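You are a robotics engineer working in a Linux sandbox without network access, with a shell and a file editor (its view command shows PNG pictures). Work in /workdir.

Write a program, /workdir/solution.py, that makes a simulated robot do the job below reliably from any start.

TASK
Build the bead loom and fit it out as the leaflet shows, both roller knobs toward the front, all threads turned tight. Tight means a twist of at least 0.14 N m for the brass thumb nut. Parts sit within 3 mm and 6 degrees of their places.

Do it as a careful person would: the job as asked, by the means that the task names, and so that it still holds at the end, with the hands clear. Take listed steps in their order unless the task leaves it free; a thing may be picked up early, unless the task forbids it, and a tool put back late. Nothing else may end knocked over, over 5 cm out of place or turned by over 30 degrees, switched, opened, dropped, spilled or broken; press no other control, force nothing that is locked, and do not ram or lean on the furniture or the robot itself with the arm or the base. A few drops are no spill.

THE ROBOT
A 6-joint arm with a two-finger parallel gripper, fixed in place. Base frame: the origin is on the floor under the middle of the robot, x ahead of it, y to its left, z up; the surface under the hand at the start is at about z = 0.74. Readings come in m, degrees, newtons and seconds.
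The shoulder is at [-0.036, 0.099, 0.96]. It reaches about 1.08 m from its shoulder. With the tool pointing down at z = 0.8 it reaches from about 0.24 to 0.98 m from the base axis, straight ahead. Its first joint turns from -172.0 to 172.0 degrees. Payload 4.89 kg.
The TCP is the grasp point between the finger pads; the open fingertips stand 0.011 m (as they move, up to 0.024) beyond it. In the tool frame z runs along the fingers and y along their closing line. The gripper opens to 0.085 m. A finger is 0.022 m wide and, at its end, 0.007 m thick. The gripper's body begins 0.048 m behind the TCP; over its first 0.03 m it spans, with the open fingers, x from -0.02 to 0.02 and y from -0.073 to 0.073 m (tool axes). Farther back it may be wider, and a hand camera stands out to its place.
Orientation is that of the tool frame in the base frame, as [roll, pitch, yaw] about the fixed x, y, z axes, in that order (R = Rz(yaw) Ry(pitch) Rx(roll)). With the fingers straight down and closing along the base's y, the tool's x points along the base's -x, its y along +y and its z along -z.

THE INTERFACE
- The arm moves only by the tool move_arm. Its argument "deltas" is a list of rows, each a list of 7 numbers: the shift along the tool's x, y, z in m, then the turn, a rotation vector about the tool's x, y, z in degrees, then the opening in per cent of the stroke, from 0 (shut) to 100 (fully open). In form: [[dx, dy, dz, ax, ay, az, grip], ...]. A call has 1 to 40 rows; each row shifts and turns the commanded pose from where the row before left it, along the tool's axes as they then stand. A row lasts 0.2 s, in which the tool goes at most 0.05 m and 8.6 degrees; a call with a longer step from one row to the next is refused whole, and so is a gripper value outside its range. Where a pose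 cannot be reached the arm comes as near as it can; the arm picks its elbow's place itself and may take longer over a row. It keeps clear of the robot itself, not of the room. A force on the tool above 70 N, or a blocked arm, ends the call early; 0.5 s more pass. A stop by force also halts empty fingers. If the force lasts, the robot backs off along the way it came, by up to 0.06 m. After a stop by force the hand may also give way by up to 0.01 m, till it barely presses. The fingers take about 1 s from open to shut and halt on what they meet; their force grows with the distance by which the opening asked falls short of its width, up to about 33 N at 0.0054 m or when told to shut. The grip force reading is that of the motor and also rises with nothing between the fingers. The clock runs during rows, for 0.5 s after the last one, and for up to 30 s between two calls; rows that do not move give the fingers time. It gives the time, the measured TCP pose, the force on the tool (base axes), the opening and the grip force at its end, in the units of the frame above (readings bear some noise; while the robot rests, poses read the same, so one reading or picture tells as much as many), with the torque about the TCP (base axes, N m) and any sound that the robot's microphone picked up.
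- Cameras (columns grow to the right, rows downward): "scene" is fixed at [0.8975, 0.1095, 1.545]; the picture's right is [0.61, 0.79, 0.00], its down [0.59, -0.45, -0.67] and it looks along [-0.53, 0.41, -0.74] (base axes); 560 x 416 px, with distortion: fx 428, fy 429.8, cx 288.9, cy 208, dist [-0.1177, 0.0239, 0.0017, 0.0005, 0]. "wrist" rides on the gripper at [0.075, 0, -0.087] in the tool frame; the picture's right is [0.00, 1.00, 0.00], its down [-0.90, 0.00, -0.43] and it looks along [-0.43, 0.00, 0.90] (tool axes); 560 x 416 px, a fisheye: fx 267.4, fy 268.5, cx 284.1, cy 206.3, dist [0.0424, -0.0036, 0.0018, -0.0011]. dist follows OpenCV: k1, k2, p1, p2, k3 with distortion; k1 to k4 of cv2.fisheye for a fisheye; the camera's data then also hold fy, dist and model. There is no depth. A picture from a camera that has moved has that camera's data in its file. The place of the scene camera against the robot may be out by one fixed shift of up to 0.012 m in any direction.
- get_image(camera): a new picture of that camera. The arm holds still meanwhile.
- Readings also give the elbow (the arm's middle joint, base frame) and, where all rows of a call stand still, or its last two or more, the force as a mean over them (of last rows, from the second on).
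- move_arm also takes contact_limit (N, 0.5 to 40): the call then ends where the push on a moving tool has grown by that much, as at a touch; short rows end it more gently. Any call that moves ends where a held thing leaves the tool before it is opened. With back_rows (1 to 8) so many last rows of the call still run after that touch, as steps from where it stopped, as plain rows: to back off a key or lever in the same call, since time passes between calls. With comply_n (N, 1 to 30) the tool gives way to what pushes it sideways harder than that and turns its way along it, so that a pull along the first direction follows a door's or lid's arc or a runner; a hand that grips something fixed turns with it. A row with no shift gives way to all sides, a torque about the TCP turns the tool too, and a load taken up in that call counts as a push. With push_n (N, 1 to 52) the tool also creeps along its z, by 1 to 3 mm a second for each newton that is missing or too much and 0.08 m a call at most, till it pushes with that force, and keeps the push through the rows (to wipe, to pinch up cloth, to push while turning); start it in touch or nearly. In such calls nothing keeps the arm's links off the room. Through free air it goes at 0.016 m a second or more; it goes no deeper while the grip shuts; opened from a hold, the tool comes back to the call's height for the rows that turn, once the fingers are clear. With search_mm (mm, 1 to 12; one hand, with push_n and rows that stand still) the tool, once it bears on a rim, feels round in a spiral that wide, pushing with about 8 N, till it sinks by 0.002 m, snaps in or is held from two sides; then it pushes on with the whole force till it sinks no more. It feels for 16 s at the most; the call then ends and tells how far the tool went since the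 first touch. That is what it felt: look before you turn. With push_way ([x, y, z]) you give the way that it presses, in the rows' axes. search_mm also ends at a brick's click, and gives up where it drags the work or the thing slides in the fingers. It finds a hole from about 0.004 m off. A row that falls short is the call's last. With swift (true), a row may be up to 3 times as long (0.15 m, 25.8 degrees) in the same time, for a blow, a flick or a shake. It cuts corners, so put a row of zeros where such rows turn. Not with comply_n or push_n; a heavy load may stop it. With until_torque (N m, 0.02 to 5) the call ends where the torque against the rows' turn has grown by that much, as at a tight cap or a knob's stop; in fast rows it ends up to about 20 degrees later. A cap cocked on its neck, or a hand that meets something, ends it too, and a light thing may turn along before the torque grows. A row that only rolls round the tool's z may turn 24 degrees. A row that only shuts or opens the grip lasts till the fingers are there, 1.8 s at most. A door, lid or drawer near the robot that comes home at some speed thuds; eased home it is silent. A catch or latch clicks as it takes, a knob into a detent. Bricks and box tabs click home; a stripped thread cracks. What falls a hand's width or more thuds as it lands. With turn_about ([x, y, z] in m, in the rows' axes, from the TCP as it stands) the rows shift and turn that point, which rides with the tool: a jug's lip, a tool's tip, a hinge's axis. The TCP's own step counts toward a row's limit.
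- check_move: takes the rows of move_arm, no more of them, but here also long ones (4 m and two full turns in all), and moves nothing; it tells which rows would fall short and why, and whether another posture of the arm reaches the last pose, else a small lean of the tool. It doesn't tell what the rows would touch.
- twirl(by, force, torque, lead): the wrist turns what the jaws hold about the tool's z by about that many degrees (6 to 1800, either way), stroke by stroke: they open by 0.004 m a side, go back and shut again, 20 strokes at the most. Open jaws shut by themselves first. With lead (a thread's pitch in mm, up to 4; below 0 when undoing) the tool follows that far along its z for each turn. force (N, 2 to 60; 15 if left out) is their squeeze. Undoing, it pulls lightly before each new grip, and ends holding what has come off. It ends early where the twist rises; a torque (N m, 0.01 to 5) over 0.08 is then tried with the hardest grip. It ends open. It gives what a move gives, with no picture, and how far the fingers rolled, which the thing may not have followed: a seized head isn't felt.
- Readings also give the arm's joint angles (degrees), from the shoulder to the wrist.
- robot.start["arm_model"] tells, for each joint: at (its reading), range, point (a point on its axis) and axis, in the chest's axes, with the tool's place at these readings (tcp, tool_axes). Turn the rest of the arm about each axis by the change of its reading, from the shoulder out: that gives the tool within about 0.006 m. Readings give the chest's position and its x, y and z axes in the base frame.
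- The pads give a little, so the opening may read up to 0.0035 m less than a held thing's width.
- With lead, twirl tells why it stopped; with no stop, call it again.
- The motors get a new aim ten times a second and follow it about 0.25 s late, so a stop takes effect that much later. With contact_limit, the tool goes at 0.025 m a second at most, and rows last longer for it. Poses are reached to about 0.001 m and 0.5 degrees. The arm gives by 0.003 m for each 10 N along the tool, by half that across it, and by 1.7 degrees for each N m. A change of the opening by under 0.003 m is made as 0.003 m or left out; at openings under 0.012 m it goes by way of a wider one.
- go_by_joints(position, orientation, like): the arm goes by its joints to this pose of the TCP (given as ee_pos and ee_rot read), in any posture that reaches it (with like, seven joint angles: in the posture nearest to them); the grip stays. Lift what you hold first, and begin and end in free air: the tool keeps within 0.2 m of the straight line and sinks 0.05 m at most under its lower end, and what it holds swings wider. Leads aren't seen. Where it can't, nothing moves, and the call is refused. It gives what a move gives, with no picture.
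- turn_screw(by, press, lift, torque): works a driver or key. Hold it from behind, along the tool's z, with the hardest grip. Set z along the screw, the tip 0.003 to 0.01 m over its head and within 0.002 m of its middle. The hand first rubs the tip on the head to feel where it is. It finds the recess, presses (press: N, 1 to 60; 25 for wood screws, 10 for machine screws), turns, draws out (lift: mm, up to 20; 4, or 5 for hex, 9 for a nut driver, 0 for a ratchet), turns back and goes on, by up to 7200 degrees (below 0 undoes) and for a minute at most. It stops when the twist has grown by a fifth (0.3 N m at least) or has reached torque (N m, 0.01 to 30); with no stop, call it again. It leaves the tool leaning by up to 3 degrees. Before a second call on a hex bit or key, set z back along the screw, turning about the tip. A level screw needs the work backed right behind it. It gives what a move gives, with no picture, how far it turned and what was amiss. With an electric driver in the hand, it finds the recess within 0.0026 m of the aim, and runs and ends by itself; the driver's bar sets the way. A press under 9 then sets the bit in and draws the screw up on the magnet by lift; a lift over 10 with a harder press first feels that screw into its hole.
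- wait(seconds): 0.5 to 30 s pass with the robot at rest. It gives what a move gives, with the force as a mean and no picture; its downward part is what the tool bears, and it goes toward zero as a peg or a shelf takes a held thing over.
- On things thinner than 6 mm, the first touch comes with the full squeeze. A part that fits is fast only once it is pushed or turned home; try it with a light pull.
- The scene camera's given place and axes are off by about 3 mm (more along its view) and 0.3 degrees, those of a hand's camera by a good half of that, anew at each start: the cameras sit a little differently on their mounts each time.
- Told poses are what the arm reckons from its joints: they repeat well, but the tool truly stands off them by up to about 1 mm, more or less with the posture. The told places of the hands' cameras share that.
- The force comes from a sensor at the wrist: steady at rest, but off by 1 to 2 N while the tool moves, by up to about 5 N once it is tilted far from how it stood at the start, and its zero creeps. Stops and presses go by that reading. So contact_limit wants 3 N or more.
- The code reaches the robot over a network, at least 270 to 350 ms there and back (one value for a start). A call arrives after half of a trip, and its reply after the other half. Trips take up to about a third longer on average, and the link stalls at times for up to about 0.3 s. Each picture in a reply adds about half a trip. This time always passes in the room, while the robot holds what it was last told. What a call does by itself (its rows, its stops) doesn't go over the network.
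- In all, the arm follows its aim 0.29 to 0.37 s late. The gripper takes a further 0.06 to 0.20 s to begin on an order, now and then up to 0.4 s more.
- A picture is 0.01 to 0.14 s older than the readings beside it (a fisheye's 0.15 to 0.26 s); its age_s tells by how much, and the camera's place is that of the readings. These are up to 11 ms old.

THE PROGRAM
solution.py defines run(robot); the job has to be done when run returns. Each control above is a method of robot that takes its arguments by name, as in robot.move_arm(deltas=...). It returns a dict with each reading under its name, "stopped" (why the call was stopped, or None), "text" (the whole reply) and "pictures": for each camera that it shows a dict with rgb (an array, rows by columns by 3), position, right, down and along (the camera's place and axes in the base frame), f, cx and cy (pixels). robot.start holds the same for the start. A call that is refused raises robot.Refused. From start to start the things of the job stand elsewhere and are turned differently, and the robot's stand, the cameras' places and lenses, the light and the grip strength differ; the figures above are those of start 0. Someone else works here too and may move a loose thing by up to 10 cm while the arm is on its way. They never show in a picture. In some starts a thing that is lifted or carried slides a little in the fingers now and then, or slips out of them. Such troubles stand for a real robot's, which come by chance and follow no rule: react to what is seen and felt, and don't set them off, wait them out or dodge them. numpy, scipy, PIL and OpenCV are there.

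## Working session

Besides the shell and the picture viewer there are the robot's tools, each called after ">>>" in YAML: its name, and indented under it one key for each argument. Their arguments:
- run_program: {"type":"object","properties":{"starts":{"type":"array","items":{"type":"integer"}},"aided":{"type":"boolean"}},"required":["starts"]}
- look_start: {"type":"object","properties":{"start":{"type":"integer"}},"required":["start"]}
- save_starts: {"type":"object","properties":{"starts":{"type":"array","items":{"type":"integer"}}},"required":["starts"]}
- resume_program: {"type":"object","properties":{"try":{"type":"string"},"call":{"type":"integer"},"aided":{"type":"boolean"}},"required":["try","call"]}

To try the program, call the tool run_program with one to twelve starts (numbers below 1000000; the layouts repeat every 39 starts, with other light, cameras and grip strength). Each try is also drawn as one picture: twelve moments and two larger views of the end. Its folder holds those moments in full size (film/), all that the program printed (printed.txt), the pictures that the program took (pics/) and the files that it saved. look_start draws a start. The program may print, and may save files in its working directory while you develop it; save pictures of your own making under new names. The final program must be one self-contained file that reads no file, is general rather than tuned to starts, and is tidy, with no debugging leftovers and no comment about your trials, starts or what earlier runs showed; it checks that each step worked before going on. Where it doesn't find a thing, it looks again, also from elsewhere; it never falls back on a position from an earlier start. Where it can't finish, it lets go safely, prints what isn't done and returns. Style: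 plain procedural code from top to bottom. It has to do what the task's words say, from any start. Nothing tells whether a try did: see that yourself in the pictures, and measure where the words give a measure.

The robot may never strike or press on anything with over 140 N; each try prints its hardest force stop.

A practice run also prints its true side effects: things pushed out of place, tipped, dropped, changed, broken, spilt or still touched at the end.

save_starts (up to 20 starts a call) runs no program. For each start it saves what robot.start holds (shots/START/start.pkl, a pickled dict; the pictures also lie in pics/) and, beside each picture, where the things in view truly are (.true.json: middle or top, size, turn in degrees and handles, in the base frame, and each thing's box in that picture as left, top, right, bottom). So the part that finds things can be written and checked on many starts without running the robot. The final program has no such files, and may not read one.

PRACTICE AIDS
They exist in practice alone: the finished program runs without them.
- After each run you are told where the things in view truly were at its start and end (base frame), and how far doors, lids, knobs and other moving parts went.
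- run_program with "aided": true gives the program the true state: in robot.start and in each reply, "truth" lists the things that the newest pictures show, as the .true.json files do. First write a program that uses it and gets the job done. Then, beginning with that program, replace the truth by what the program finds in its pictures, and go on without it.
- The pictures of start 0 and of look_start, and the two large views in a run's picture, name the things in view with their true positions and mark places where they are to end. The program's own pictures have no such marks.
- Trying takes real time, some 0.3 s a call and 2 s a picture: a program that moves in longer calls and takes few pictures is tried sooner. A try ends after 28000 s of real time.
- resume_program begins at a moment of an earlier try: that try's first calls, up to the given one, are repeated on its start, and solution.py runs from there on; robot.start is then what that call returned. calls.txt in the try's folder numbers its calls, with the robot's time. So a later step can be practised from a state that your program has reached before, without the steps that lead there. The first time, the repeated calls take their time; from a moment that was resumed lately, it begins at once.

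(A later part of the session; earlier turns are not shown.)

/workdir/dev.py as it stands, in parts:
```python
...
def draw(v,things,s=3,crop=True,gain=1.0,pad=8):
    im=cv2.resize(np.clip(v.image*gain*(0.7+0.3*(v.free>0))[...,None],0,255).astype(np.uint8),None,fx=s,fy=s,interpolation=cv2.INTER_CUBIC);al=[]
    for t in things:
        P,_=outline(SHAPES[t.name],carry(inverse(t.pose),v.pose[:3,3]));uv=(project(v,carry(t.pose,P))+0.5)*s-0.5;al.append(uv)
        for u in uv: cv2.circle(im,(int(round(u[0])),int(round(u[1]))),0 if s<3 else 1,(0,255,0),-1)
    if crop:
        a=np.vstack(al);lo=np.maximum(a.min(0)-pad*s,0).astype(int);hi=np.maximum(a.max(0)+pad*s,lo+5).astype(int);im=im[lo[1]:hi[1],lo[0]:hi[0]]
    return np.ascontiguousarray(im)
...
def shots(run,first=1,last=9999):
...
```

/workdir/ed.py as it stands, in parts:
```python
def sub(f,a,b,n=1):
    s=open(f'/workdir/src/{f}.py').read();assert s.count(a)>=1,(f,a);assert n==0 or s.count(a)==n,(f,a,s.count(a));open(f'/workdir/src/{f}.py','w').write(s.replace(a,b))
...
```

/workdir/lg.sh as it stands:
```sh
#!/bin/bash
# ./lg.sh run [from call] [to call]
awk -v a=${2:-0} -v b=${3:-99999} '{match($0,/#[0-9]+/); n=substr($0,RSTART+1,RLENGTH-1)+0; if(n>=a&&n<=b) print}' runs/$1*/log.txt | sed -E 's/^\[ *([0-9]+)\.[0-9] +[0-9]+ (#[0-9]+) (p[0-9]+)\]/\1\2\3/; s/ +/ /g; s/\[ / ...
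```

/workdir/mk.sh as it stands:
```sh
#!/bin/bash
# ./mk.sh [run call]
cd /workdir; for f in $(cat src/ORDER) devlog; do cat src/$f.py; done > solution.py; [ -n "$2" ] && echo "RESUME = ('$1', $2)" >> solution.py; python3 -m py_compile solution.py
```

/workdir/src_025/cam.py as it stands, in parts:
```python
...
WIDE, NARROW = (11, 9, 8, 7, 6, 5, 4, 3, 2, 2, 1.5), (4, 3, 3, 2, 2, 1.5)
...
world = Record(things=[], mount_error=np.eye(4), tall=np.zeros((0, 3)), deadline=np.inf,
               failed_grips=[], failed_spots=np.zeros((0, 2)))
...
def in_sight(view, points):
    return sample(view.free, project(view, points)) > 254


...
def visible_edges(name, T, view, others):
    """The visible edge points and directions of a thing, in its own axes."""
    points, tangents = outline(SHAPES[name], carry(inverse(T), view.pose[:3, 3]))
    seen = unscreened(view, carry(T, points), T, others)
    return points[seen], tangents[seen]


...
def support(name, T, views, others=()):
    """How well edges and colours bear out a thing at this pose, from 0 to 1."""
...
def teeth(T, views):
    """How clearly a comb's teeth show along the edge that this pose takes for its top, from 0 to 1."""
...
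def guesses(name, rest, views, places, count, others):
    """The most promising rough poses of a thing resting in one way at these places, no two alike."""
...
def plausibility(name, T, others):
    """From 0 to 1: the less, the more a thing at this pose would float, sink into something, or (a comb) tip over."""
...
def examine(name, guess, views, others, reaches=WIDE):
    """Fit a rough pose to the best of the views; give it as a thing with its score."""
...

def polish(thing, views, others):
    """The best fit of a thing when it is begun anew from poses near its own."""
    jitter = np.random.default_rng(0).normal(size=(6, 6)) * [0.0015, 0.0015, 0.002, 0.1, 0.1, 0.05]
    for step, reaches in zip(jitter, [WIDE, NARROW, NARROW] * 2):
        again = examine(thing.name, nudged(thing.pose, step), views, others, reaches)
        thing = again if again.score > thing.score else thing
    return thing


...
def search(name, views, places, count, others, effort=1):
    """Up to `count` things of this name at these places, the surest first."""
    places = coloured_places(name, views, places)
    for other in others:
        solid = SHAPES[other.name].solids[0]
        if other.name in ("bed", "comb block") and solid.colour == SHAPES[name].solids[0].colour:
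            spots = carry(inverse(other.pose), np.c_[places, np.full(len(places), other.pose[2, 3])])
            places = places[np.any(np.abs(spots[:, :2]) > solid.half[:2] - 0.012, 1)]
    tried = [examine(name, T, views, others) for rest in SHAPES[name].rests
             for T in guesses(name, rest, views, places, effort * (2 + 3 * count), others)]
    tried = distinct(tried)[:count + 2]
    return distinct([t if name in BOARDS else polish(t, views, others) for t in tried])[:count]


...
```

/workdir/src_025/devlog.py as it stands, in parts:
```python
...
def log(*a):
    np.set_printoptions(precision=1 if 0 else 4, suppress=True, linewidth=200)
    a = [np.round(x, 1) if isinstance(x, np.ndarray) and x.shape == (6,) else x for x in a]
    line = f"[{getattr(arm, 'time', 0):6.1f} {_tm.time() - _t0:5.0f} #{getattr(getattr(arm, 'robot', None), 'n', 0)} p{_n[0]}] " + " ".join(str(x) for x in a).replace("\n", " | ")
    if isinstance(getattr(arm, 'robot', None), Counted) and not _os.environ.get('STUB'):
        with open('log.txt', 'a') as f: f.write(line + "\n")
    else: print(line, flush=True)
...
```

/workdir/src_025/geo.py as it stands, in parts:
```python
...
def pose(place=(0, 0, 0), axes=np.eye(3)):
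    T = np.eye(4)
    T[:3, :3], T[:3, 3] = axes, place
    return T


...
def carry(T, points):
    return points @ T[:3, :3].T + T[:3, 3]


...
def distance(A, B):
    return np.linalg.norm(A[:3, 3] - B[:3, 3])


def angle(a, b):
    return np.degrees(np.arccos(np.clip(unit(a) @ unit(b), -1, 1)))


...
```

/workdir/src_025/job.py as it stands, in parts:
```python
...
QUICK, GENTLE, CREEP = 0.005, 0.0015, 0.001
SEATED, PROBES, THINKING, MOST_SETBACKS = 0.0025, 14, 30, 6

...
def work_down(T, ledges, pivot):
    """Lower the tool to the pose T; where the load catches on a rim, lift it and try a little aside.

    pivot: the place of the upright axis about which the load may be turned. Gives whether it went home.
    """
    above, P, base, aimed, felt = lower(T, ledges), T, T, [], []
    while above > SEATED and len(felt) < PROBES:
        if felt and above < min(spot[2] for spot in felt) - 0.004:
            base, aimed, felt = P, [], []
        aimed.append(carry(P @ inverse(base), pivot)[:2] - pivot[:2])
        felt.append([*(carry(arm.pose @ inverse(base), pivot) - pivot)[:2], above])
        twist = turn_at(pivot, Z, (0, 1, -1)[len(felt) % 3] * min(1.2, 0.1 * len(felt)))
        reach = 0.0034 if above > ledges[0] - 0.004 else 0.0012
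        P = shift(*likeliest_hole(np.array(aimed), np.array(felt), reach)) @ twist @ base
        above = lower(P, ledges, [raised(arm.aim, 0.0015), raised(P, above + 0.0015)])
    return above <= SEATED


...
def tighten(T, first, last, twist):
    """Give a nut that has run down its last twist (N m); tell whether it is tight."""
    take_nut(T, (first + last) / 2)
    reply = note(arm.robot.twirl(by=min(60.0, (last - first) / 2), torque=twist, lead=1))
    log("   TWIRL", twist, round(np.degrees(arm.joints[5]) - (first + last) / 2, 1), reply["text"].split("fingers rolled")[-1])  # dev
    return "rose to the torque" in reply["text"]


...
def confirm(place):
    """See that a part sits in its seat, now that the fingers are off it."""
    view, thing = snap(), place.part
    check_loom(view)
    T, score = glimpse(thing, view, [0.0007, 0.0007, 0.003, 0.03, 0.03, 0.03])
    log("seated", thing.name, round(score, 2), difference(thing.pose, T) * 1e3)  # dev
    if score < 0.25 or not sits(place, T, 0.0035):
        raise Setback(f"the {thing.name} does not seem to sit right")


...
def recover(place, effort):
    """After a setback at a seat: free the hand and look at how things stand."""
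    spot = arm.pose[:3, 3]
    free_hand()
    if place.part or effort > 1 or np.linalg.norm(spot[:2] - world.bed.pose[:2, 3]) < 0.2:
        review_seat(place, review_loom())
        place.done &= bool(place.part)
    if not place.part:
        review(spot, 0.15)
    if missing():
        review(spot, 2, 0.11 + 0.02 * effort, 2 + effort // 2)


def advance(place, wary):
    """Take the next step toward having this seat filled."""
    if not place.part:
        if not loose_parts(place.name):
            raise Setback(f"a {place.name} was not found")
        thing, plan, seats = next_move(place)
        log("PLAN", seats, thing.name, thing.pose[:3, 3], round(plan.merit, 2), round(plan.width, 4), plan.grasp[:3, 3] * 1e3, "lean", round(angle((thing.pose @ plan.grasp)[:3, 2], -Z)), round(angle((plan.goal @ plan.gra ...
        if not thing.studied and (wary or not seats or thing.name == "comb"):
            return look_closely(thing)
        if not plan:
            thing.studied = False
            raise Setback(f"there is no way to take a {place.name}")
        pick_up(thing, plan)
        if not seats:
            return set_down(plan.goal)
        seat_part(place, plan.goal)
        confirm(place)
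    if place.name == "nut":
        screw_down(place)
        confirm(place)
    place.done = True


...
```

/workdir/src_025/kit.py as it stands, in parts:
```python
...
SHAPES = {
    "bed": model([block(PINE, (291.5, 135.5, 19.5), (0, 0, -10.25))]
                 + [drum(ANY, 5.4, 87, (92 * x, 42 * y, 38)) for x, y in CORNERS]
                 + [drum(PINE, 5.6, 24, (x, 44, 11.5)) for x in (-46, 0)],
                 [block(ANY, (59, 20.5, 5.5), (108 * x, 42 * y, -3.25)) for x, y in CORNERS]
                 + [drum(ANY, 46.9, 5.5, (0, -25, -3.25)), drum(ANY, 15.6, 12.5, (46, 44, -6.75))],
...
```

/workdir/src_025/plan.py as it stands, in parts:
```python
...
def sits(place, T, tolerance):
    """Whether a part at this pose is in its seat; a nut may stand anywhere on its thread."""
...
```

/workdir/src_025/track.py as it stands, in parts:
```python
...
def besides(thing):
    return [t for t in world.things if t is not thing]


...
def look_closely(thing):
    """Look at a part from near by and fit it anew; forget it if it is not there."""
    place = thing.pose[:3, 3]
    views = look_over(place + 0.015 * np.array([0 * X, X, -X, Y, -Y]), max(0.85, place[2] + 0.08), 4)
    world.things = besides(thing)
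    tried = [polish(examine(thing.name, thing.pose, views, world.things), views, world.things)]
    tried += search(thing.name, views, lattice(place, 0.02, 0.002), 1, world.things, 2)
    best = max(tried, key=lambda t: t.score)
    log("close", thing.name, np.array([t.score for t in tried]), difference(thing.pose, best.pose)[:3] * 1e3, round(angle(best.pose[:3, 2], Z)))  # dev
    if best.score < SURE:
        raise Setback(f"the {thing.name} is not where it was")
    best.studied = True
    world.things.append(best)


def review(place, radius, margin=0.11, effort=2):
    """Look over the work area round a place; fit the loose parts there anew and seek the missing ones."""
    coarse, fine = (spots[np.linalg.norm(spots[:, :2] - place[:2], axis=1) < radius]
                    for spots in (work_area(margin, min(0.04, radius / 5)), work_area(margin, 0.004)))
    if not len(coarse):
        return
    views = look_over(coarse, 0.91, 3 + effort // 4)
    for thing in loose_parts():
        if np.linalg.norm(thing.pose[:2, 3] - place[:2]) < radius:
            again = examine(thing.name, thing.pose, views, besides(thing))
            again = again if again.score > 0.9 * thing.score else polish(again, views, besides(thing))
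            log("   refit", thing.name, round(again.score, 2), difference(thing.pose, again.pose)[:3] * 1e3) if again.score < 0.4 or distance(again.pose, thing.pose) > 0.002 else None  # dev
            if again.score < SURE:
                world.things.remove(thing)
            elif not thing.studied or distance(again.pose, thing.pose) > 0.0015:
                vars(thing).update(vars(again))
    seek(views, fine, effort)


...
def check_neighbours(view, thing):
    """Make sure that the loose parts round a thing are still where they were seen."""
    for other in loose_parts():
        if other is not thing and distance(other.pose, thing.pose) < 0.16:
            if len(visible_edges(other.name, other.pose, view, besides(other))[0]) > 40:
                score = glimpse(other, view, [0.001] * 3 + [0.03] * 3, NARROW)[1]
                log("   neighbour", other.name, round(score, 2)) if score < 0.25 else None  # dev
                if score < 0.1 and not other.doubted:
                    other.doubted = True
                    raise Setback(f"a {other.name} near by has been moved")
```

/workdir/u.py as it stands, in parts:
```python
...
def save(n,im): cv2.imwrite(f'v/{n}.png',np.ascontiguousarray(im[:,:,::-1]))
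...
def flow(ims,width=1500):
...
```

View /workdir/v/a.png

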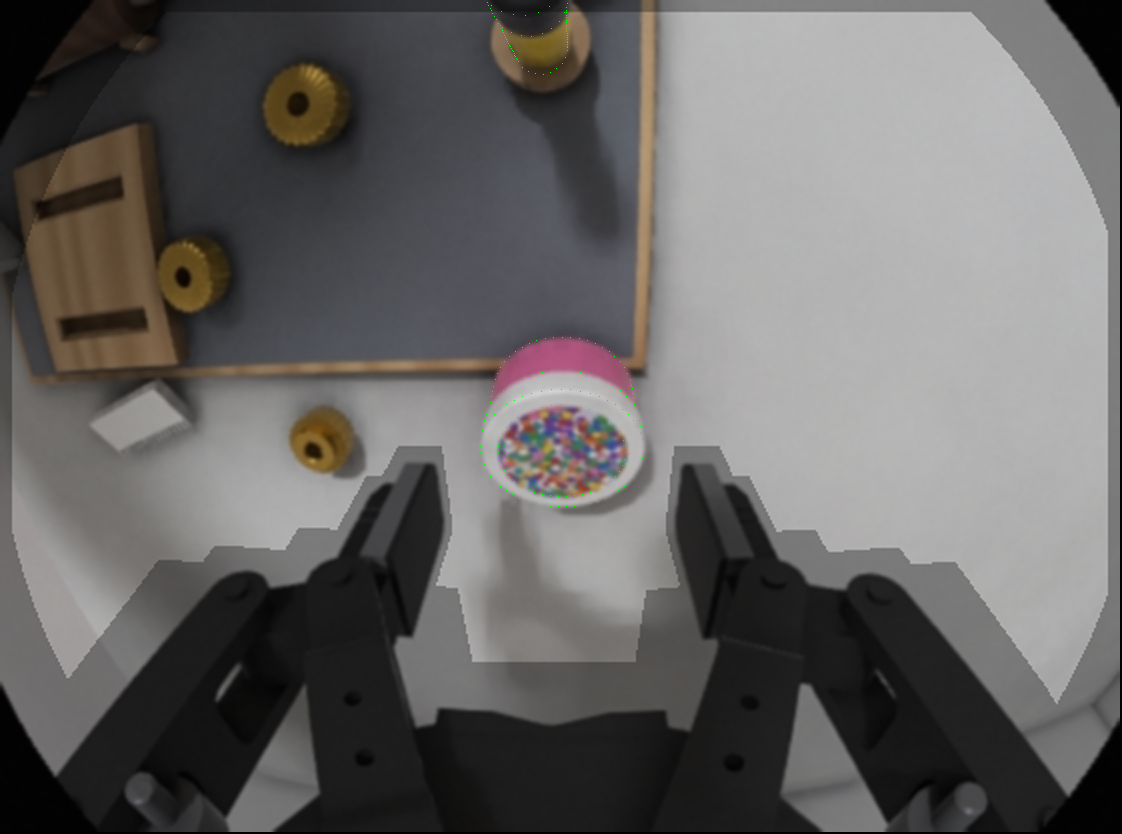

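```bash
cd /workdir && cat > t51.py <<'E'
import re,glob,collections,numpy as np
D=collections.defaultdict(list)
for f in glob.glob('runs/02[015]*/log.txt'):
    r=f.split('/')[1].replace('_start','/')
    for l in open(f):
        p=re.search(r'p(\d+)\]',l).group(1)
        m=re.search(r'\] (pick|seated|FINAL) ([a-z ]+) (\d\.\d+)',l)
        if m: D[m.group(1)+' '+m.group(2)].append((float(m.group(3)),r+'p'+p))
        m=re.search(r'\] (loom) (\d\.\d+)',l)
        if m: D['loom'].append((float(m.group(2)),r+'p'+p))
        m=re.search(r'\] hold ([a-z ]+) \[([^\]]*)\]',l)
        if m: D['hold '+m.group(1)].append((max(map(float,m.group(2).replace('|','').split())),r+'p'+p))
        m=re.search(r'neighbour ([a-z ]+) (\d\.\d+)',l)
        if m: D['neighbour'].append((float(m.group(2)),m.group(1)+r+'p'+p))
for k in sorted(D):
    v=sorted(D[k]); print(k,len(v),'med',v[len(v)//2][0],' '.join(f'{a}({b})' for a,b in v[:(12 if k in('neighbour','loom') else 3)] if a<0.4))
E
python3 t51.py
```

```text
FINAL blue spool 10 med 0.68 
FINAL bridge 20 med 0.56 
FINAL cheek 40 med 0.47 0.33(020/40p180) 0.35(021/56p148) 0.36(020/40p180)
FINAL comb 20 med 0.69 0.34(020/40p180)
FINAL needle case 10 med 0.51 
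FINAL nut 40 med 0.66 
FINAL red spool 10 med 0.68 
FINAL roller 20 med 0.64 
FINAL tin 10 med 0.68 
hold blue spool 27 med 0.54 
hold bridge 54 med 0.6 
hold cheek 87 med 0.66 0.28(025/149p65)
hold comb 32 med 0.59 0.29(021/51p131)
hold needle case 19 med 0.59 
hold nut 78 med 0.6 
hold red spool 22 med 0.54 0.38(025/133p44)
hold roller 30 med 0.49 
hold tin 26 med 0.59 0.39(020/47p35)
loom 586 med 0.67 
neighbour 10 med 0.0 0.0(needle case025/138p33) 0.0(needle case025/138p38) 0.0(needle case025/138p47) 0.0(needle case025/138p56) 0.0(needle case025/138p65) 0.0(needle case025/138p74) 0.0(needle case025/138p83) 0.18(cheek021/50p51) 0.24(cheek021/56p47) 0.25(needle case021/51p31)
pick blue spool 25 med 0.55 0.0(020/45p43) 0.04(020/43p34)
pick bridge 37 med 0.71 
pick cheek 90 med 0.62 0.34(021/50p51)
pick comb 38 med 0.69 0.01(020/40p146)
pick needle case 17 med 0.6 
pick nut 79 med 0.62 0.0(021/51p92) 0.06(025/149p106)
pick red spool 22 med 0.64 0.0(020/40p42)
pick roller 30 med 0.57 
pick tin 33 med 0.68 
seated blue spool 17 med 0.63 
seated bridge 28 med 0.65 
seated cheek 67 med 0.49 0.28(025/149p60) 0.36(021/50p56) 0.36(025/149p57)
seated comb 20 med 0.76 
seated needle case 17 med 0.62 
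seated nut 83 med 0.63 0.34(025/149p121) 0.38(020/48p110)
seated red spool 17 med 0.61 
seated roller 30 med 0.54 
seated tin 17 med 0.5 0.33(025/128p37) 0.37(020/42p36) 0.39(020/45p33)
```

```bash
cd /workdir && W=190 ./lg.sh 025_start133 495 760 | grep -v -E "off aim|twins|host"
```

```text
1449#504p116 close comb [.7271 .7273] [-.1705 -.2769 .0216] 0
1449#504p116 PLAN False comb [.7048 -.0689 .751 ] 3.75 .048 [-. -. 18.5426] lean 0 0 [.561 .2783 .751 ]
1465#507p117 pick comb .71 [-.1 .5 . .2 -. 1.2]
1471#509p117 gap .048 .048 [.6 -1.1 .2 -4.4 -.1 4.4]
1479#513p118 hold comb [.67 .46 .45 .22 .19 .43 .67 .67 .67 .67 .63 .64 .68 .67] [.1 . .2 -.4 -1.6 .4]
1484#514p118 down [.8 -.2 -.3 2.9 .1 -2.1]
1488#516p118 PLAN True comb [.561 .2783 .751 ] 5.03 .006 [-. . 24.5456] lean 0 0 [.6377 -.0152 .8342]
1494#519p119 pick comb .65 [.9 -.5 -. -.1 . -9. ]
1500#521p119 gap .006 .006 [-.3 -.3 .6 -2.2 .6 -1.4]
1505#523p119 HEARD thud
1505#523p119 stopped: stopped in row 13: the held thing left the tool; the commanded pose is now the measured one [.0, .4, .3]
1505#523p119 short: time: 1505.7 | ee_pos: [.6002, .1665, .8969] | ee_rot: [179.9, -.1, 145.0] | contact_force: [.0, .4, .3] | torque: [-.04, .05, -.03] | finger_gap: .0 | grip_force: 34.6 |
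1505#523p119 SETBACK the arm did not arrive (stopped in row 13: the held thing left the tool; the commanded pose is now the measured one)
1529#536p123 review loom .72 [.2 -.4 -.1 . -.1 .8]
1529#536p123 seat comb [. . .] [-1. .8 .8 2125.2 2108.2 -10.2]
1548#545p127 found comb .62 [.5924 .1811 .743 ] 90
1548#545p127 PLAN False comb [.5924 .1811 .743 ] 3.11 .048 [18.5426 -. . ] lean 0 0 [.5732 .266 .743 ]
1573#554p131 close comb [.7044 .5921] [.1457 .1305 -.0011] 90
1573#554p131 PLAN False comb [.5926 .1812 .743 ] 3.11 .048 [18.5426 -. . ] lean 0 0 [.5732 .266 .743 ]
1593#558p132 pick comb .67 [.2 -.3 . -.3 . 1.2]
1600#560p132 gap .048 .048 [-.4 -.8 . -2.4 -.9 -3.3]
1615#564p133 hold comb [.6 .46 .46 .21 .26 .46 .57 .62 .62 .48 .64 .48 .48 .48] [-.4 . -.2 -.6 .9 .9]
1619#565p133 down [-.4 -1.3 .2 -4.1 -6.5 -4.4]
1623#567p133 PLAN False comb [.5732 .266 .743 ] .28 .048 [21.3395 -. 12.3204] lean 30 60 [.5732 .266 .751 ]
1633#570p134 pick comb .81 [-.1 -1.2 -.1 . .8 -1.7]
1639#572p134 gap .048 .048 [.2 .7 .3 1.5 -.8 6. ]
1647#575p135 hold comb [.38 .4 .43 .33 .37 .24 .34 .35 .41 .41 .47 .52 .39 .54] [-4.9 . 2.9 -.1 -.3 .1]
1652#576p135 down [-.1 -.1 -4.6 -3.2 1.1 2.3]
1655#578p135 PLAN True comb [.5732 .266 .751 ] 4.95 .006 [-. . 24.0456] lean 0 0 [.638 -.0155 .8341]
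1663#581p136 pick comb .66 [-.8 .5 -. .1 -.1 -.9]
1668#583p136 gap .006 .006 [. -.2 -.4 2.3 -.6 2.6]
1677#586p137 hold comb [.55 .46 .44 .38 .37 .39 .56 .57 .58 .41 .21 .58 .41 .42] [-.3 .1 -.2 .2 .3 .4]
1677#586p137 loom .65 [.5 .1 .1 -.3 -.1 1.7]
1682#588p137 lowered [.6 .2 6.3 -1.2 .2 4.6] [.4, -.2, .5]
1684#589p137 lowered [. .2 7. -2.4 -1. 2.8] [.4, -.1, .7]
1687#590p137 lowered [. .8 5.9 -1.1 .2 -.7] [.1, .2, -.3]
1690#591p137 lowered [.6 -.5 6.4 8.7 .1 -4.2] [.6, .6, .1]
1692#592p137 lowered [-1.2 -. 5.7 .1 -1. -2.4] [.8, .4, .0]
1696#593p137 lowered [1. -.5 -.1 .1 -1. 4.6] [.5, .2, .5]
1700#596p138 loom .62 [-.2 .2 . -.4 -.2 -1.8]
1700#596p138 seated comb .69 [.5 . .4 -3. .9 -3.8]
1700#596p138 CHECKPOINT 17 rss 443 cpu 180
1700#596p138 PLAN False comb [.6198 -.1474 .743 ] 3.51 .048 [18.5426 -. 4. ] lean 0 0 [.4415 .2422 .751 ]
1724#607p142 close comb [.4242 .4238] [3.0175 -2.9671 3.8894] 110
1724#607p142 PLAN False comb [.6228 -.1504 .7469] 2.31 .048 [20.7008 -. 2.7355] lean 5 15 [.4415 .2422 .751 ]
1739#610p143 pick comb .44 [-1.3 1.5 . -. -.1 -17. ]
1745#612p143 gap .0 .048 [.5 .7 4.3 7.6 -6. 2.2]
1745#612p143 SETBACK the fingers did not close squarely on the comb
1778#628p147 review loom .73 [-.3 -.3 -.1 .1 -.1 .1]
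1778#628p147 seat comb [.14 .19 .18] [.5 -2.1 6.2 65.2 2.8 -1.5]
1798#637p151 refit comb .35 [-4.6341 -4.2705 -6.0953]
1798#637p151 PLAN False comb [.6169 -.1531 .7408] 1.38 .048 [21.6074 -. -7.8563] lean 15 30 [.5732 .2659 .743 ]
1817#646p155 close comb [.2779 .4552] [5.7711 .9999 6.1218] 112
1817#646p155 PLAN False comb [.6227 -.1521 .7469] 2.53 .048 [20.5621 -. -5.5096] lean 7 15 [.5732 .2659 .743 ]
1827#649p156 pick comb .42 [-1.9 1.6 . -.1 -.1 -16.7]
1834#651p156 gap .0 .048 [.4 -.2 2.3 -4.4 -3. -4.6]
1834#651p156 SETBACK the fingers did not close squarely on the comb
1861#666p160 review loom .72 [-.1 .1 -.1 . -.1 .2]
1861#666p160 seat comb [.17 .17 . ] [.1 -1. 4.4 85.3 32.4 -21. ]
1884#675p164 refit comb .33 [-3.652 -.9617 -3.988 ]
1884#675p164 PLAN False comb [.6172 -.1515 .743 ] 1.68 .048 [18.5426 -. 8. ] lean 0 0 [.5731 .266 .743 ]
1903#683p168 close comb [.0897 .358 ] [-18.2336 -6.1204 7.3153] 14
1903#683p168 PLAN False comb [.5989 -.1576 .7503] 4.78 .006 [-. . 18.0456] lean 14 0 [.5731 .266 .751 ]
1913#686p169 pick comb .43 [-.8 . . . -.3 -15.9]
1916#687p169 SETBACK the fingers met something on their way to the comb
1939#700p173 review loom .73 [.2 -.1 -.1 .1 -.1 .1]
1939#700p173 seat comb [.22 .19 .19] [-.7 -1. .7 -19.1 -81.5 -25.9]
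1969#709p177 refit comb .0 [2.8868 -1.3559 -6.8663]
1969#709p177 found comb
2078#760p199 found comb .62 [.6054 -.1637 .743 ] 90
2078#760p199 PLAN False comb [.6054 -.1637 .743 ] 3.51 .048 [18.5426 -. 4. ] lean 0 0 [.5733 .2659 .743 ]
```

```bash
cd /workdir && cat > t50.py <<'E'
import os; os.environ['STUB']='1'
from dev import *
S=shots('025_start133',139,143); V=[S[k] for k in range(139,143)]
v=V[-1]; world.things=v.things; world.mount_error=v.err
c=min([t for t in v.things if t.name=='comb'],key=lambda t:np.linalg.norm(t.pose[:2,3]-[.62,-.148]))
print(c.pose)
world.things=o=besides(c)
print([(t.name,t.pose[:3,3].round(3)) for t in o if distance(t.pose,c.pose)<0.2])
t0=time.time()
a=polish(examine('comb',c.pose,V,o),V,o); print(a.score,a.pose[:3,3],angle(a.pose[:3,2],Z),time.time()-t0)
def parts(T): return np.round([support('comb',T,V,o),plausibility('comb',T,o),teeth(T,V)],2)
print(parts(c.pose),parts(a.pose))
b=examine('comb',c.pose,V,o,NARROW); print(b.score,b.pose[:3,3],angle(b.pose[:3,2],Z),parts(b.pose))
save('a',flow([draw(v,[x],4,True,1,25) for x in (c,a) for v in V]))
E
python3 t50.py
```

```text
[[ 0.0002  0.715  -0.6991  0.6198]
 [ 0.      0.6991  0.715  -0.1474]
 [ 1.     -0.0001  0.0001  0.743 ]
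 [ 0.      0.      0.      1.    ]]
[('tray', array([ 0.785, -0.155,  0.744])), ('comb block', array([ 0.786, -0.241,  0.752])), ('roller', array([ 0.658, -0.036,  0.806])), ('chocks', array([ 0.735, -0.18 ,  0.76 ])), ('chocks', array([ 0.694, -0.139,  0.76 ])), ('bridge', array([ 0.65 , -0.027,  0.824])), ('tin', array([0.556, 0.033, 0.767])), ('needle case', array([0.637, 0.048, 0.777])), ('nut', array([0.668, 0.014, 0.837])), ('cheek', array([0.679, 0.003, 0.787])), ('cheek', array([ 0.619, -0.056,  0.787])), ('nut', array([ 0.608, -0.045,  0.837])), ('comb', array([ 0.638, -0.015,  0.834]))]
0.4242352209161509 [ 0.6228 -0.1504  0.7469] 109.6614590707696 0.29112935066223145
[0.61 1.   0.96] [0.64 1.   0.66]
0.6010354059465782 [ 0.6197 -0.1472  0.743 ] 90.00521726357759 [0.62 1.   0.96]
```

View /workdir/v/a.png

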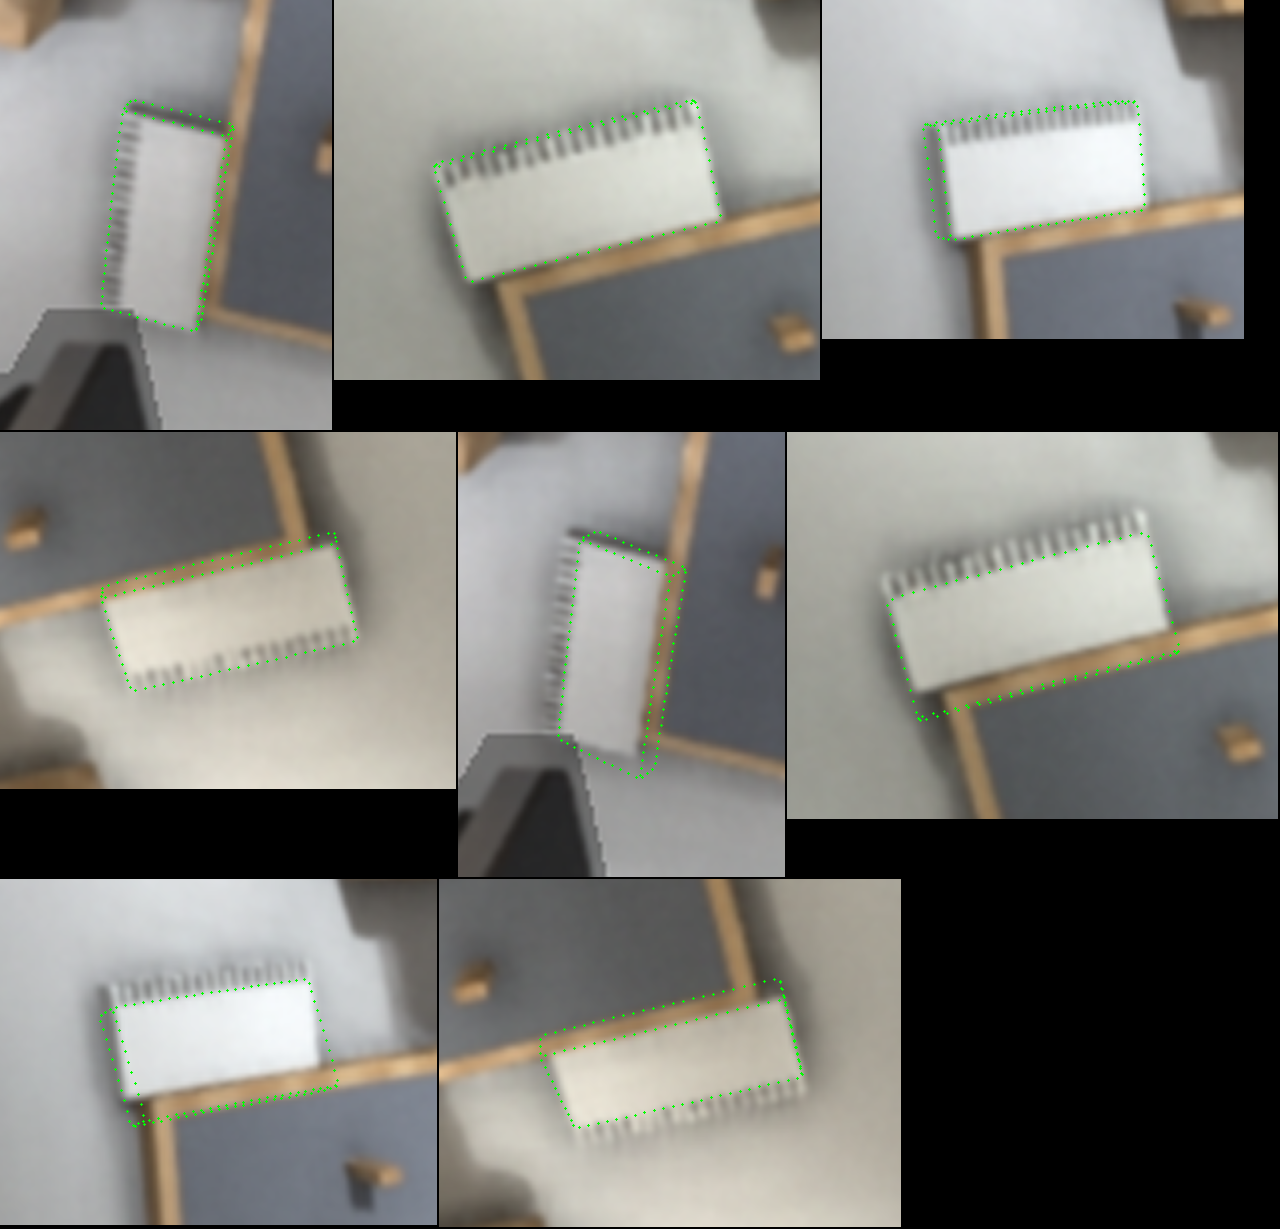

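```bash
cd /workdir && W=230 ./lg.sh 025_start149 344 460 | grep -v -E "off aim|twins|host" | sed -E 's/stopped in row ([0-9]+): the torque grew.*measured one/STOP\1/; s/time: .*torque: (\[[^]]*\]).*/\1/' | head -70
```

```text
957#344p85 turned 3 -165 165 165 None [.04, .06, .02] [.4, -.5, .1]
967#346p85 turned 4 -165 165 165 None [.08, .02, .02] [-1.6, 1.9, -.4]
978#348p85 turned 5 -165 165 165 None [.1, .11, -.01] [1.0, -.2, -2.3]
988#350p85 turned 6 -165 165 9 STOP8 [-.05, .04, -.06] [.0, .9, .1]
999#352p85 TWIRL .2 60.1 : 60.0 | strokes: 1
1004#354p85 turned 7 -165 165 -164 STOP2 [.02, .01, -.04] [.1, -.5, .2]
1017#356p85 TWIRL .2 58.8 : 60.0 | strokes: 1
1023#358p85 turned 8 -165 165 -164 STOP2 [.04, .07, -.09] [.3, .5, .0]
1035#360p85 TWIRL .2 59.7 : 60.0 | strokes: 1
1041#362p85 turned 9 -165 165 -164 STOP2 [-.01, .03, -.08] [.1, -.7, .1]
1057#364p85 TWIRL .16 11.9 : .0 | strokes: 2 | stopped: the twist at the wrist rose to the torque asked for
1061#367p86 loom .71 [-.4 -.2 -. -.1 .2 -1.6]
1061#367p86 seated nut .61 [-. . 1.4 14.4 -11.9 -. ]
1061#367p86 CHECKPOINT 14 rss 429 cpu 123
1061#367p86 PLAN True nut [.6867 .4869 .7549] 3.11 .022 [. -. 20.8364] lean 0 0 [.395 .4402 .8372]
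1070#370p87 pick nut .59 [.3 .2 -. -.1 .1 -. ]
1076#372p87 gap .0218 .022 [-. -.6 .3 -2.7 2.9 .2]
1084#375p88 hold nut [.55 .54 .1 .27 .22 .2 .57 .57 .57 .54 .33 .58 .54 .49] [.1 -.1 .1 -.4 -.3 . ]
1084#375p88 loom .63 [-.5 .7 . -. .2 -.1]
1089#377p88 lowered [-.8 1. 5.8 -3.2 4.2 -3.8] [.3, .2, .7]
1093#378p88 lowered [.6 -.9 -.7 2.1 -.9 3.2] [.3, -.4, .4]
1097#381p89 loom .71 [-.5 .1 -. .2 . -1.4]
1097#381p89 seated nut .55 [.2 .3 .8 -16.6 -13.7 -. ]
1112#386p89 turned 0 -165 165 165 None [-.05, .06, .03] [1.7, -3.9, 4.8]
1123#388p89 turned 1 -165 165 165 None [.07, .07, .03] [-.6, -3.4, .1]
1133#390p89 turned 2 -165 165 165 None [.0, .03, .02] [-1.5, 1.8, .1]
1142#392p89 turned 3 -165 165 165 None [.07, .11, .02] [.2, .4, .4]
1153#394p89 turned 4 -165 165 165 None [.07, .08, .0] [.7, -.3, -2.8]
1164#396p89 turned 5 -165 165 165 None [.09, .04, .02] [.3, -.4, .1]
1172#398p89 turned 6 -165 165 22 STOP10 [.09, -.02, .0] [1.2, 1.2, .1]
1191#400p89 TWIRL .2 69.6 : 60.0 | strokes: 2
1197#402p89 turned 7 -165 165 -162 STOP2 [.03, .08, -.1] [.5, -.2, .1]
1214#404p89 TWIRL .2 21.2 : 16.0 | strokes: 2 | stopped: the twist at the wrist rose to the torque asked for
1218#407p90 loom .69 [-.8 -.6 . -. .3 -1.9]
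1218#407p90 seated nut .61 [.4 . .8 -.7 -21.6 . ]
1218#407p90 CHECKPOINT 15 rss 429 cpu 127
1218#407p90 PLAN True nut [.8849 .3738 .747 ] 2.08 .022 [. -. 25.8364] lean 0 0 [.3705 .5216 .8372]
1224#410p91 pick nut .47 [1.2 .2 . . .1 -. ]
1229#412p91 gap .0211 .022 [.1 1.5 -.1 -1.5 1.1 2.6]
1236#415p92 hold nut [.19 .18 .25 .25 .3 .2 .26 .5 .54 .55 .26 .25 .22 .24] [2.4 -.1 -4. -. 297.6 . ]
1236#415p92 loom .59 [.2 .2 . -.1 .1 .1]
1236#415p92 SETBACK the nut has slid in the fingers
1245#419p93 hold nut [.55 .12 .11 .19 .18 .11 .57 .58 .59 .59 .36 .29 .6 .6 ] [-.1 . . .2 .6 -.1]
1248#420p93 down [.2 -.5 2.3 2.4 3.3 2.5]
1273#434p97 review loom .7 [1.2 -.1 -. . . -.3]
1273#434p97 seat nut [. . .] [2.4 2.2 17.7 -122.2 113.5 1095.4]
1292#442p101 refit nut .51 [-.8768 -2.418 .0517]
1292#442p101 PLAN True nut [.2416 .4796 .7549] 3.11 .022 [. -. 20.8364] lean 0 0 [.3719 .5217 .8372]
1310#450p105 close nut [.6554 .6567] [-.1385 .1434 -.0105] 0
1310#450p105 PLAN True nut [.2415 .4797 .7549] 3.11 .022 [. -. 20.8364] lean 0 0 [.3719 .5217 .8372]
1322#453p106 pick nut .06 [.2 3.8 . -.1 . -6. ]
1322#453p106 SETBACK the nut is not where it was
```

```bash
cd /workdir && W=200 ./lg.sh 025_start128 153 182 | grep -v -E "off aim|twins|host"; echo; W=200 ./lg.sh 025_start128 318 375 | grep -v -E "off aim|twins|host"; echo; W=200 ./lg.sh 025_start148 535 590 | grep -v -E "off aim|twins|host"
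```

```text
422#155p50 pick cheek .65 [-.5 .4 -. -.2 -1.2 -4.1]
427#157p50 gap .018 .018 [.1 .2 -1.4 -1.4 -1.7 4.7]
434#160p51 hold cheek [.46 .48 .47 .53 .44 .45 .14 .16 .47 .27 .46 .51 .37 .3 ] [.1 . 11.2 -.7 -2.1 .2]
434#160p51 loom .6 [. -. -. -.2 -. -.6]
442#162p51 lowered [-.1 .4 42.7 -2.2 -7.2 -.8] [-.1, 1.5, .2]
449#163p51 lowered [1.1 .4 2.3 -1.9 -.2 -.8] [1.0, 1.3, 2.0]
453#166p52 loom .66 [.4 -.2 -. -.3 . 3.6]
453#166p52 seated cheek .49 [-.1 .7 3.6 -2. -15.5 -11.5]
453#166p52 SETBACK the cheek does not seem to sit right
476#179p56 review loom .74 [-.5 -.2 -.1 -. . -1.3]
476#179p56 seat cheek [.61 .08 .14 .61 .61] [-.8 .5 3.4 -10.5 18.7 -10. ]

850#318p87 pick bridge .78 [-.1 .4 -.2 1.8 .9 .5]
856#320p87 gap .02 .02 [-.3 -.7 -.6 -1.5 -5.5 -1.5]
863#323p88 hold bridge [.62 .62 .36 .32 .46 .31 .47 .62 .62 .39 .59 .62 .58 .48] [-.4 -.1 -.1 .8 -.4 4. ]
863#323p88 loom .76 [.4 .1 -. .2 .3 -2.3]
871#325p88 lowered [-.2 .2 -.1 -3.8 1.1 -.8] [.3, .0, 2.3]
875#328p89 loom .73 [-.2 . -. -.2 .1 1.1]
875#328p89 seated bridge .65 [.1 .3 -.4 -5.1 3.2 -.1]
875#328p89 CHECKPOINT 12 rss 429 cpu 122
875#328p89 PLAN True nut [.6557 .5864 .7549] 3.11 .022 [-. -. 20.8364] lean 0 0 [.3608 .4147 .8375]
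886#332p90 pick nut .67 [.6 .4 . -. .2 -. ]
892#334p90 gap .0216 .022 [-.1 .3 .1 6.1 3.6 -3. ]
894#335p90 stopped: stopped in row 5: the held thing left the tool; the commanded pose is now the measured one [1.2, .3, 1.0]
894#335p90 SETBACK the nut did not come up
927#350p94 refit nut .38 [.1904 -.1636 -2.1854]
927#350p94 found nut .67 [.6562 .5875 .7549] 0
927#350p94 PLAN True nut [.5504 .5956 .7549] 3.11 .022 [-. -. 20.8364] lean 0 0 [.3608 .4147 .8375]
954#358p98 close nut [.7036 .7022] [.3192 -.0847 .0396] 0
954#358p98 PLAN True nut [.6562 .5875 .7549] 3.11 .022 [-. -. 20.8364] lean 0 0 [.3608 .4147 .8375]
978#366p102 close nut [.6919 .694 ] [.1195 .0809 .0679] 0
978#366p102 PLAN True nut [.618 .6859 .7469] 2.08 .022 [-. -. 26.3364] lean 0 0 [.3608 .4147 .8375]
1000#374p106 close nut [.4285 .6224] [.8683 -.6449 3.0007] 54
1000#374p106 PLAN True nut [.6564 .5876 .755 ] 3.11 .022 [-. -. 20.8364] lean 0 0 [.3608 .4147 .8375]

1601#536p120 pick comb .74 [-.1 .5 -.1 -.6 .7 -4. ]
1607#538p120 gap .0481 .048 [-.1 -1.6 -.2 .7 1.6 4.8]
1614#541p121 hold comb [.58 .43 .43 .31 .37 .31 .4 .59 .6 .53 .37 .28 .57 .52] [-. -. . .3 1. -.3]
1618#542p121 down [-.6 -1.1 . 1.8 3.7 4.4]
1622#544p121 PLAN True comb [.5925 .2797 .751 ] 5.03 .006 [-. . 24.5456] lean 0 0 [.4287 .3307 .8336]
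1630#547p122 pick comb .66 [-.4 -.3 . .1 .3 15.4]
1635#549p122 gap .0061 .006 [.3 .3 -.3 -1.9 3.2 -4.9]
1637#550p122 stopped: stopped in row 5: the held thing left the tool; the commanded pose is now the measured one [1.0, .0, -.4]
1637#550p122 SETBACK the comb did not come up
1661#564p126 review loom .73 [-.1 .3 -.1 -.1 -. -4. ]
1661#564p126 seat comb [.13 .29 .29] [-.2 1.3 8. -54.5 -45.2 22.3]
1676#572p130 found comb .68 [.6023 .2799 .7429] 90
1676#572p130 PLAN False comb [.6023 .2799 .7429] .65 .048 [17.7127 -. 14.6792] lean 60 30 [.5923 .28 .751 ]
1696#580p134 close comb [.6941 .6948] [.2978 .0661 .1208] 90
1696#580p134 PLAN False comb [.6026 .2799 .743 ] .65 .048 [17.7127 -. 14.6792] lean 60 30 [.5923 .28 .751 ]
1710#583p135 pick comb .57 [-.7 -.2 -. . -.4 .3]
1716#585p135 gap .0481 .048 [-1.1 -.5 .8 1. -1. 3.7]
1726#588p136 hold comb [.64 .36 .22 .02 .68 .37 .68 .67 .67 .67 .68 .69 .38 .4 ] [-.5 -. -.2 -1.7 -1.8 2. ]
1731#589p136 down [-.9 . .1 2.1 .8 -1.7]
```

```bash
cd /workdir && W=200 ./lg.sh 025_start128 176 225 | grep -v -E "off aim|twins|host"; cat > t52.py <<'E'
import re,glob,collections,numpy as np
# last "lowered" height before each "seated" line, and the seen height afterwards
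D=collections.defaultdict(list); N=collections.defaultdict(list)
for f in sorted(glob.glob('runs/02[15]*/log.txt')):
    low=[]
    for l in open(f):
        m=re.search(r'lowered \[([^\]]*)\]',l)
        if m: low.append(float(m.group(1).split()[2]))
        m=re.search(r'\] seated ([a-z ]+) (\d\.\d+) \[([^\]]*)\]',l)
        if m and low:
            D[m.group(1)].append((low[-1],float(m.group(3).split()[2]))); N[m.group(1)].append(len(low)); low=[]
for k in D:
    a=np.array(D[k]); print(k,len(a),'felt',np.sort(a[:,0])[[0,len(a)//2,-3,-2,-1]],'seen',np.sort(a[:,1])[[0,len(a)//2,-3,-2,-1]],'probes',sorted(N[k])[-6:])
E
python3 t52.py
```

```text
476#179p56 review loom .74 [-.5 -.2 -.1 -. . -1.3]
476#179p56 seat cheek [.61 .08 .14 .61 .61] [-.8 .5 3.4 -10.5 18.7 -10. ]
497#187p60 PLAN True cheek [.4455 .3955 .7899] 5.47 .018 [-. -. 30.9934] lean 1 0 [.4462 .3949 .7864]
513#191p61 pick cheek .49 [.3 .3 . .9 -.9 -4.7]
519#193p61 gap .018 .018 [-.5 -.8 .5 .3 -3. -.3]
524#196p62 hold cheek [.65 .64 .44 .4 .58 .45 .09 .63 .63 .27 .16 .21 .67 .27] [-.4 .1 . -5.1 -1.5 .5]
524#196p62 loom .58 [-.2 -.1 -. -.2 -.1 -7.9]
535#198p62 lowered [-.7 .1 4. -2.9 2.5 -.6] [1.9, .6, 2.1]
538#199p62 lowered [-.7 .2 4.2 2.4 4. -2.3] [.9, 1.6, 1.6]
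540#200p62 lowered [-1.5 -.8 4.2 2.3 2.2 4.7] [.1, 1.2, 2.3]
543#201p62 lowered [.5 -1. 4.3 -3.1 -1. 4.6] [-2.6, -.6, 1.4]
545#202p62 lowered [1.7 -.4 4.8 -3.4 -8. -5.8] [.0, -2.4, -.3]
548#203p62 lowered [. 1.2 5.1 4. .3 -2.3] [1.4, .6, 1.8]
551#204p62 lowered [-.3 .2 3.6 -1.5 -2.9 -.6] [.7, .0, .6]
553#205p62 lowered [-.2 -.5 4. 2.3 2.2 1.2] [1.0, .5, .8]
556#206p62 lowered [. .3 3. .7 4. 2.9] [.1, .6, -.9]
559#207p62 lowered [-.1 .3 .2 2.4 3.9 -4.1] [.9, .5, 1.7]
563#210p63 loom .65 [-.7 -.1 . -.4 -. -1.4]
563#210p63 seated cheek .54 [-.1 .2 .2 1.1 -8.2 -3.8]
563#210p63 CHECKPOINT 6 rss 429 cpu 107
563#210p63 PLAN True cheek [-.0253 .5831 .7795] 5.52 .018 [-. -. 30.9934] lean 0 0 [.3712 .6143 .7862]
571#214p64 pick cheek .62 [-.6 .2 . -.2 -1.4 -3.4]
577#216p64 gap .018 .018 [-.3 .2 .3 -3.4 2.2 -1.5]
583#219p65 hold cheek [.65 .43 .43 .38 .56 .43 .13 .66 .66 .3 .14 .24 .43 .31] [-.1 -.1 .1 2.9 -2.3 1.2]
583#219p65 loom .75 [-.1 -.5 .1 -. .3 .6]
594#221p65 lowered [-.3 -.4 3.9 -1.5 -.2 1.3] [-.1, 1.6, 2.7]
597#222p65 lowered [.1 -.6 3.8 -3.2 -.2 -.5] [.0, .5, 2.0]
599#223p65 lowered [-.5 -.3 3.9 4.1 6.5 -5.7] [-2.8, -1.1, 1.8]
603#224p65 lowered [1.2 .3 -. -5.2 -3.6 -.5] [.2, .4, 2.1]
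tin 10 felt [0.1 0.2 0.4 0.4 0.5] seen [-0.2  0.5  0.6  0.6  0.7] probes [1, 1, 1, 1, 1, 3]
needle case 10 felt [-0.5 -0.   0.3  0.4  0.9] seen [-0.5  0.1  0.3  0.4  1.1] probes [1, 1, 2, 3, 3, 3]
blue spool 10 felt [-1.2 -0.1 -0.   0.2  2.1] seen [-0.2  0.3  0.5  0.6  0.6] probes [1, 4, 4, 4, 5, 11]
red spool 10 felt [-0.5 -0.2  0.2  0.3  0.6] seen [-0.4  0.4  0.5  0.8  0.8] probes [1, 1, 1, 1, 1, 2]
cheek 40 felt [-0.7 -0.1  1.1  2.3  2.3] seen [-1.5 -0.2  0.7  1.9  3.6] probes [4, 4, 5, 5, 10, 12]
roller 18 felt [-1.  -0.3  0.2  0.2  0.6] seen [-3.3 -0.7 -0.2 -0.1 -0.1] probes [1, 1, 1, 1, 1, 1]
bridge 18 felt [-0.7 -0.1  0.2  0.4  0.5] seen [-0.6  0.   0.3  0.6  0.8] probes [1, 3, 3, 3, 3, 5]
nut 35 felt [-1.3 -0.5 -0.1 -0.1 -0.1] seen [-0.7  0.5  1.2  1.3  1.4] probes [3, 3, 3, 4, 4, 6]
comb 16 felt [-0.5  0.   0.4  0.8  1.1] seen [-0.6  0.8  1.4  1.4  1.7] probes [4, 4, 5, 6, 6, 13]
```

```bash
cd /workdir && cat ed.py t41.py && cat > p10.py <<'E'
from ed import *
sub('track','''            if len(visible_edges(other.name, other.pose, view, besides(other))[0]) > 40:
''','''            whole = in_sight(view, carry(other.pose, SHAPES[other.name].points)).mean() > 0.9
            if whole and len(visible_edges(other.name, other.pose, view, besides(other))[0]) > 40:
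''')
sub('track','''                vars(thing).update(vars(again))
''','''                thing.pose, thing.score, thing.studied = again.pose, again.score, False
''')
sub('track','''            again = examine(thing.name, thing.pose, views, besides(thing))
''','''            again = refit(thing, views, besides(thing))
''')
sub('track','''polish(examine(thing.name, thing.pose, views, world.things), views, world.things)''','''polish(refit(thing, views, world.things), views, world.things)''')
sub('cam','''def polish(thing, views, others):''','''def refit(thing, views, others):
    """A known thing as these views show it, whether it has stayed in its place or shifted a little."""
    return max((examine(thing.name, thing.pose, views, others, reaches) for reaches in (NARROW, WIDE)),
               key=lambda t: t.score)


def polish(thing, views, others):''')
sub('cam','''    tried = [examine(name, T, views, others) for rest in SHAPES[name].rests
             for T in guesses(name, rest, views, places, effort * (2 + 3 * count), others)]
''','''    tried = [examine(name, T, views, others, reaches) for rest in SHAPES[name].rests
             for T in guesses(name, rest, views, places, effort * (2 + 3 * count), others)
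             for reaches in ((WIDE, NARROW) if name == "comb" else (WIDE,))]
''')
sub('job','torque=twist, lead=1))','force=30, torque=twist, lead=1))')
sub('job','    while above > SEATED and len(felt) < PROBES:','    while above > min(SEATED, 0.0015 + 0.0003 * len(felt)) and len(felt) < PROBES:')
sub('job','not sits(place, T, 0.0035)','not sits(place, T, 0.003)')
sub('job','(wary or not seats or thing.name == "comb")','(wary or not seats or thing.name == "comb" or thing.score < 0.52)')
sub('job','0.0025, 14, 30, 6','0.0025, 14, 30, 8')
sub('job','0.11 + 0.02 * effort, 2','min(0.11 + 0.02 * effort, 0.23), 2')
E
python3 p10.py && ./mk.sh && diff -r src_025 src | grep -c '^>'
```

```text
def sub(f,a,b,n=1):
    s=open(f'/workdir/src/{f}.py').read();assert s.count(a)>=1,(f,a);assert n==0 or s.count(a)==n,(f,a,s.count(a));open(f'/workdir/src/{f}.py','w').write(s.replace(a,b))
def fn(f,name,new):
    """replace a top-level function"""
    import re
    s=open(f'/workdir/src/{f}.py').read();i=s.index(f'def {name}(');m=re.search(r'\n\n\n(?=\S)',s[i:]);j=i+m.start() if m else len(s.rstrip('\n'))
    open(f'/workdir/src/{f}.py','w').write(s[:i]+new.strip('\n')+s[j:] if new.strip() else s[:i].rstrip('\n')+s[j:])
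"""redo stock-taking offline on a run's saved shots: python3 t41.py RUN"""
import os,sys; os.environ['STUB']='1'
from dev import *
import dev,re
run=sys.argv[1]; d=glob.glob(f'runs/{run}*')[0]
st=sorted(glob.glob(d+'/state*.pkl'),key=lambda f:int(re.findall(r'state(\d+)',f)[0]))[0]
dev._load(open(st,'rb').read()); err=world.mount_error
txt=open(d+'/log.txt').read()
a=int(re.search(r'p(\d+)\] mount',txt).group(1)); b=int(re.search(r'p(\d+)\] CHECKPOINT',txt).group(1))
S=shots(run,a-4,b); V=list(S.values()); remount(err,V)
old=[t for t in world.things if t.name in PARTS]
world.things=[t for t in world.things if t.name in BOARDS]
dev.log=lambda *a:None
pl=work_area(0.11,0.004)
for e in (1,4): seek(V,pl,e)
n=int(d.split('start')[1])%39
f=glob.glob(f'shots/{n}/pics/*scene.true.json')+glob.glob(f'shots/{n}/*scene.true.json')
tr=json.load(open(f[0])); tr=tr if isinstance(tr,list) else tr.get('things',tr)
print(run,'missing',missing())
print('  new:','; '.join(versus(t,tr)[0] for t in world.things if t.name in PARTS))
print('  old:','; '.join(versus(t,tr)[0] for t in old if t.name in ('comb','nut','needle case','red spool','blue spool')))
if len(sys.argv)>2: open(sys.argv[2],'wb').write(dev._state())
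20
```

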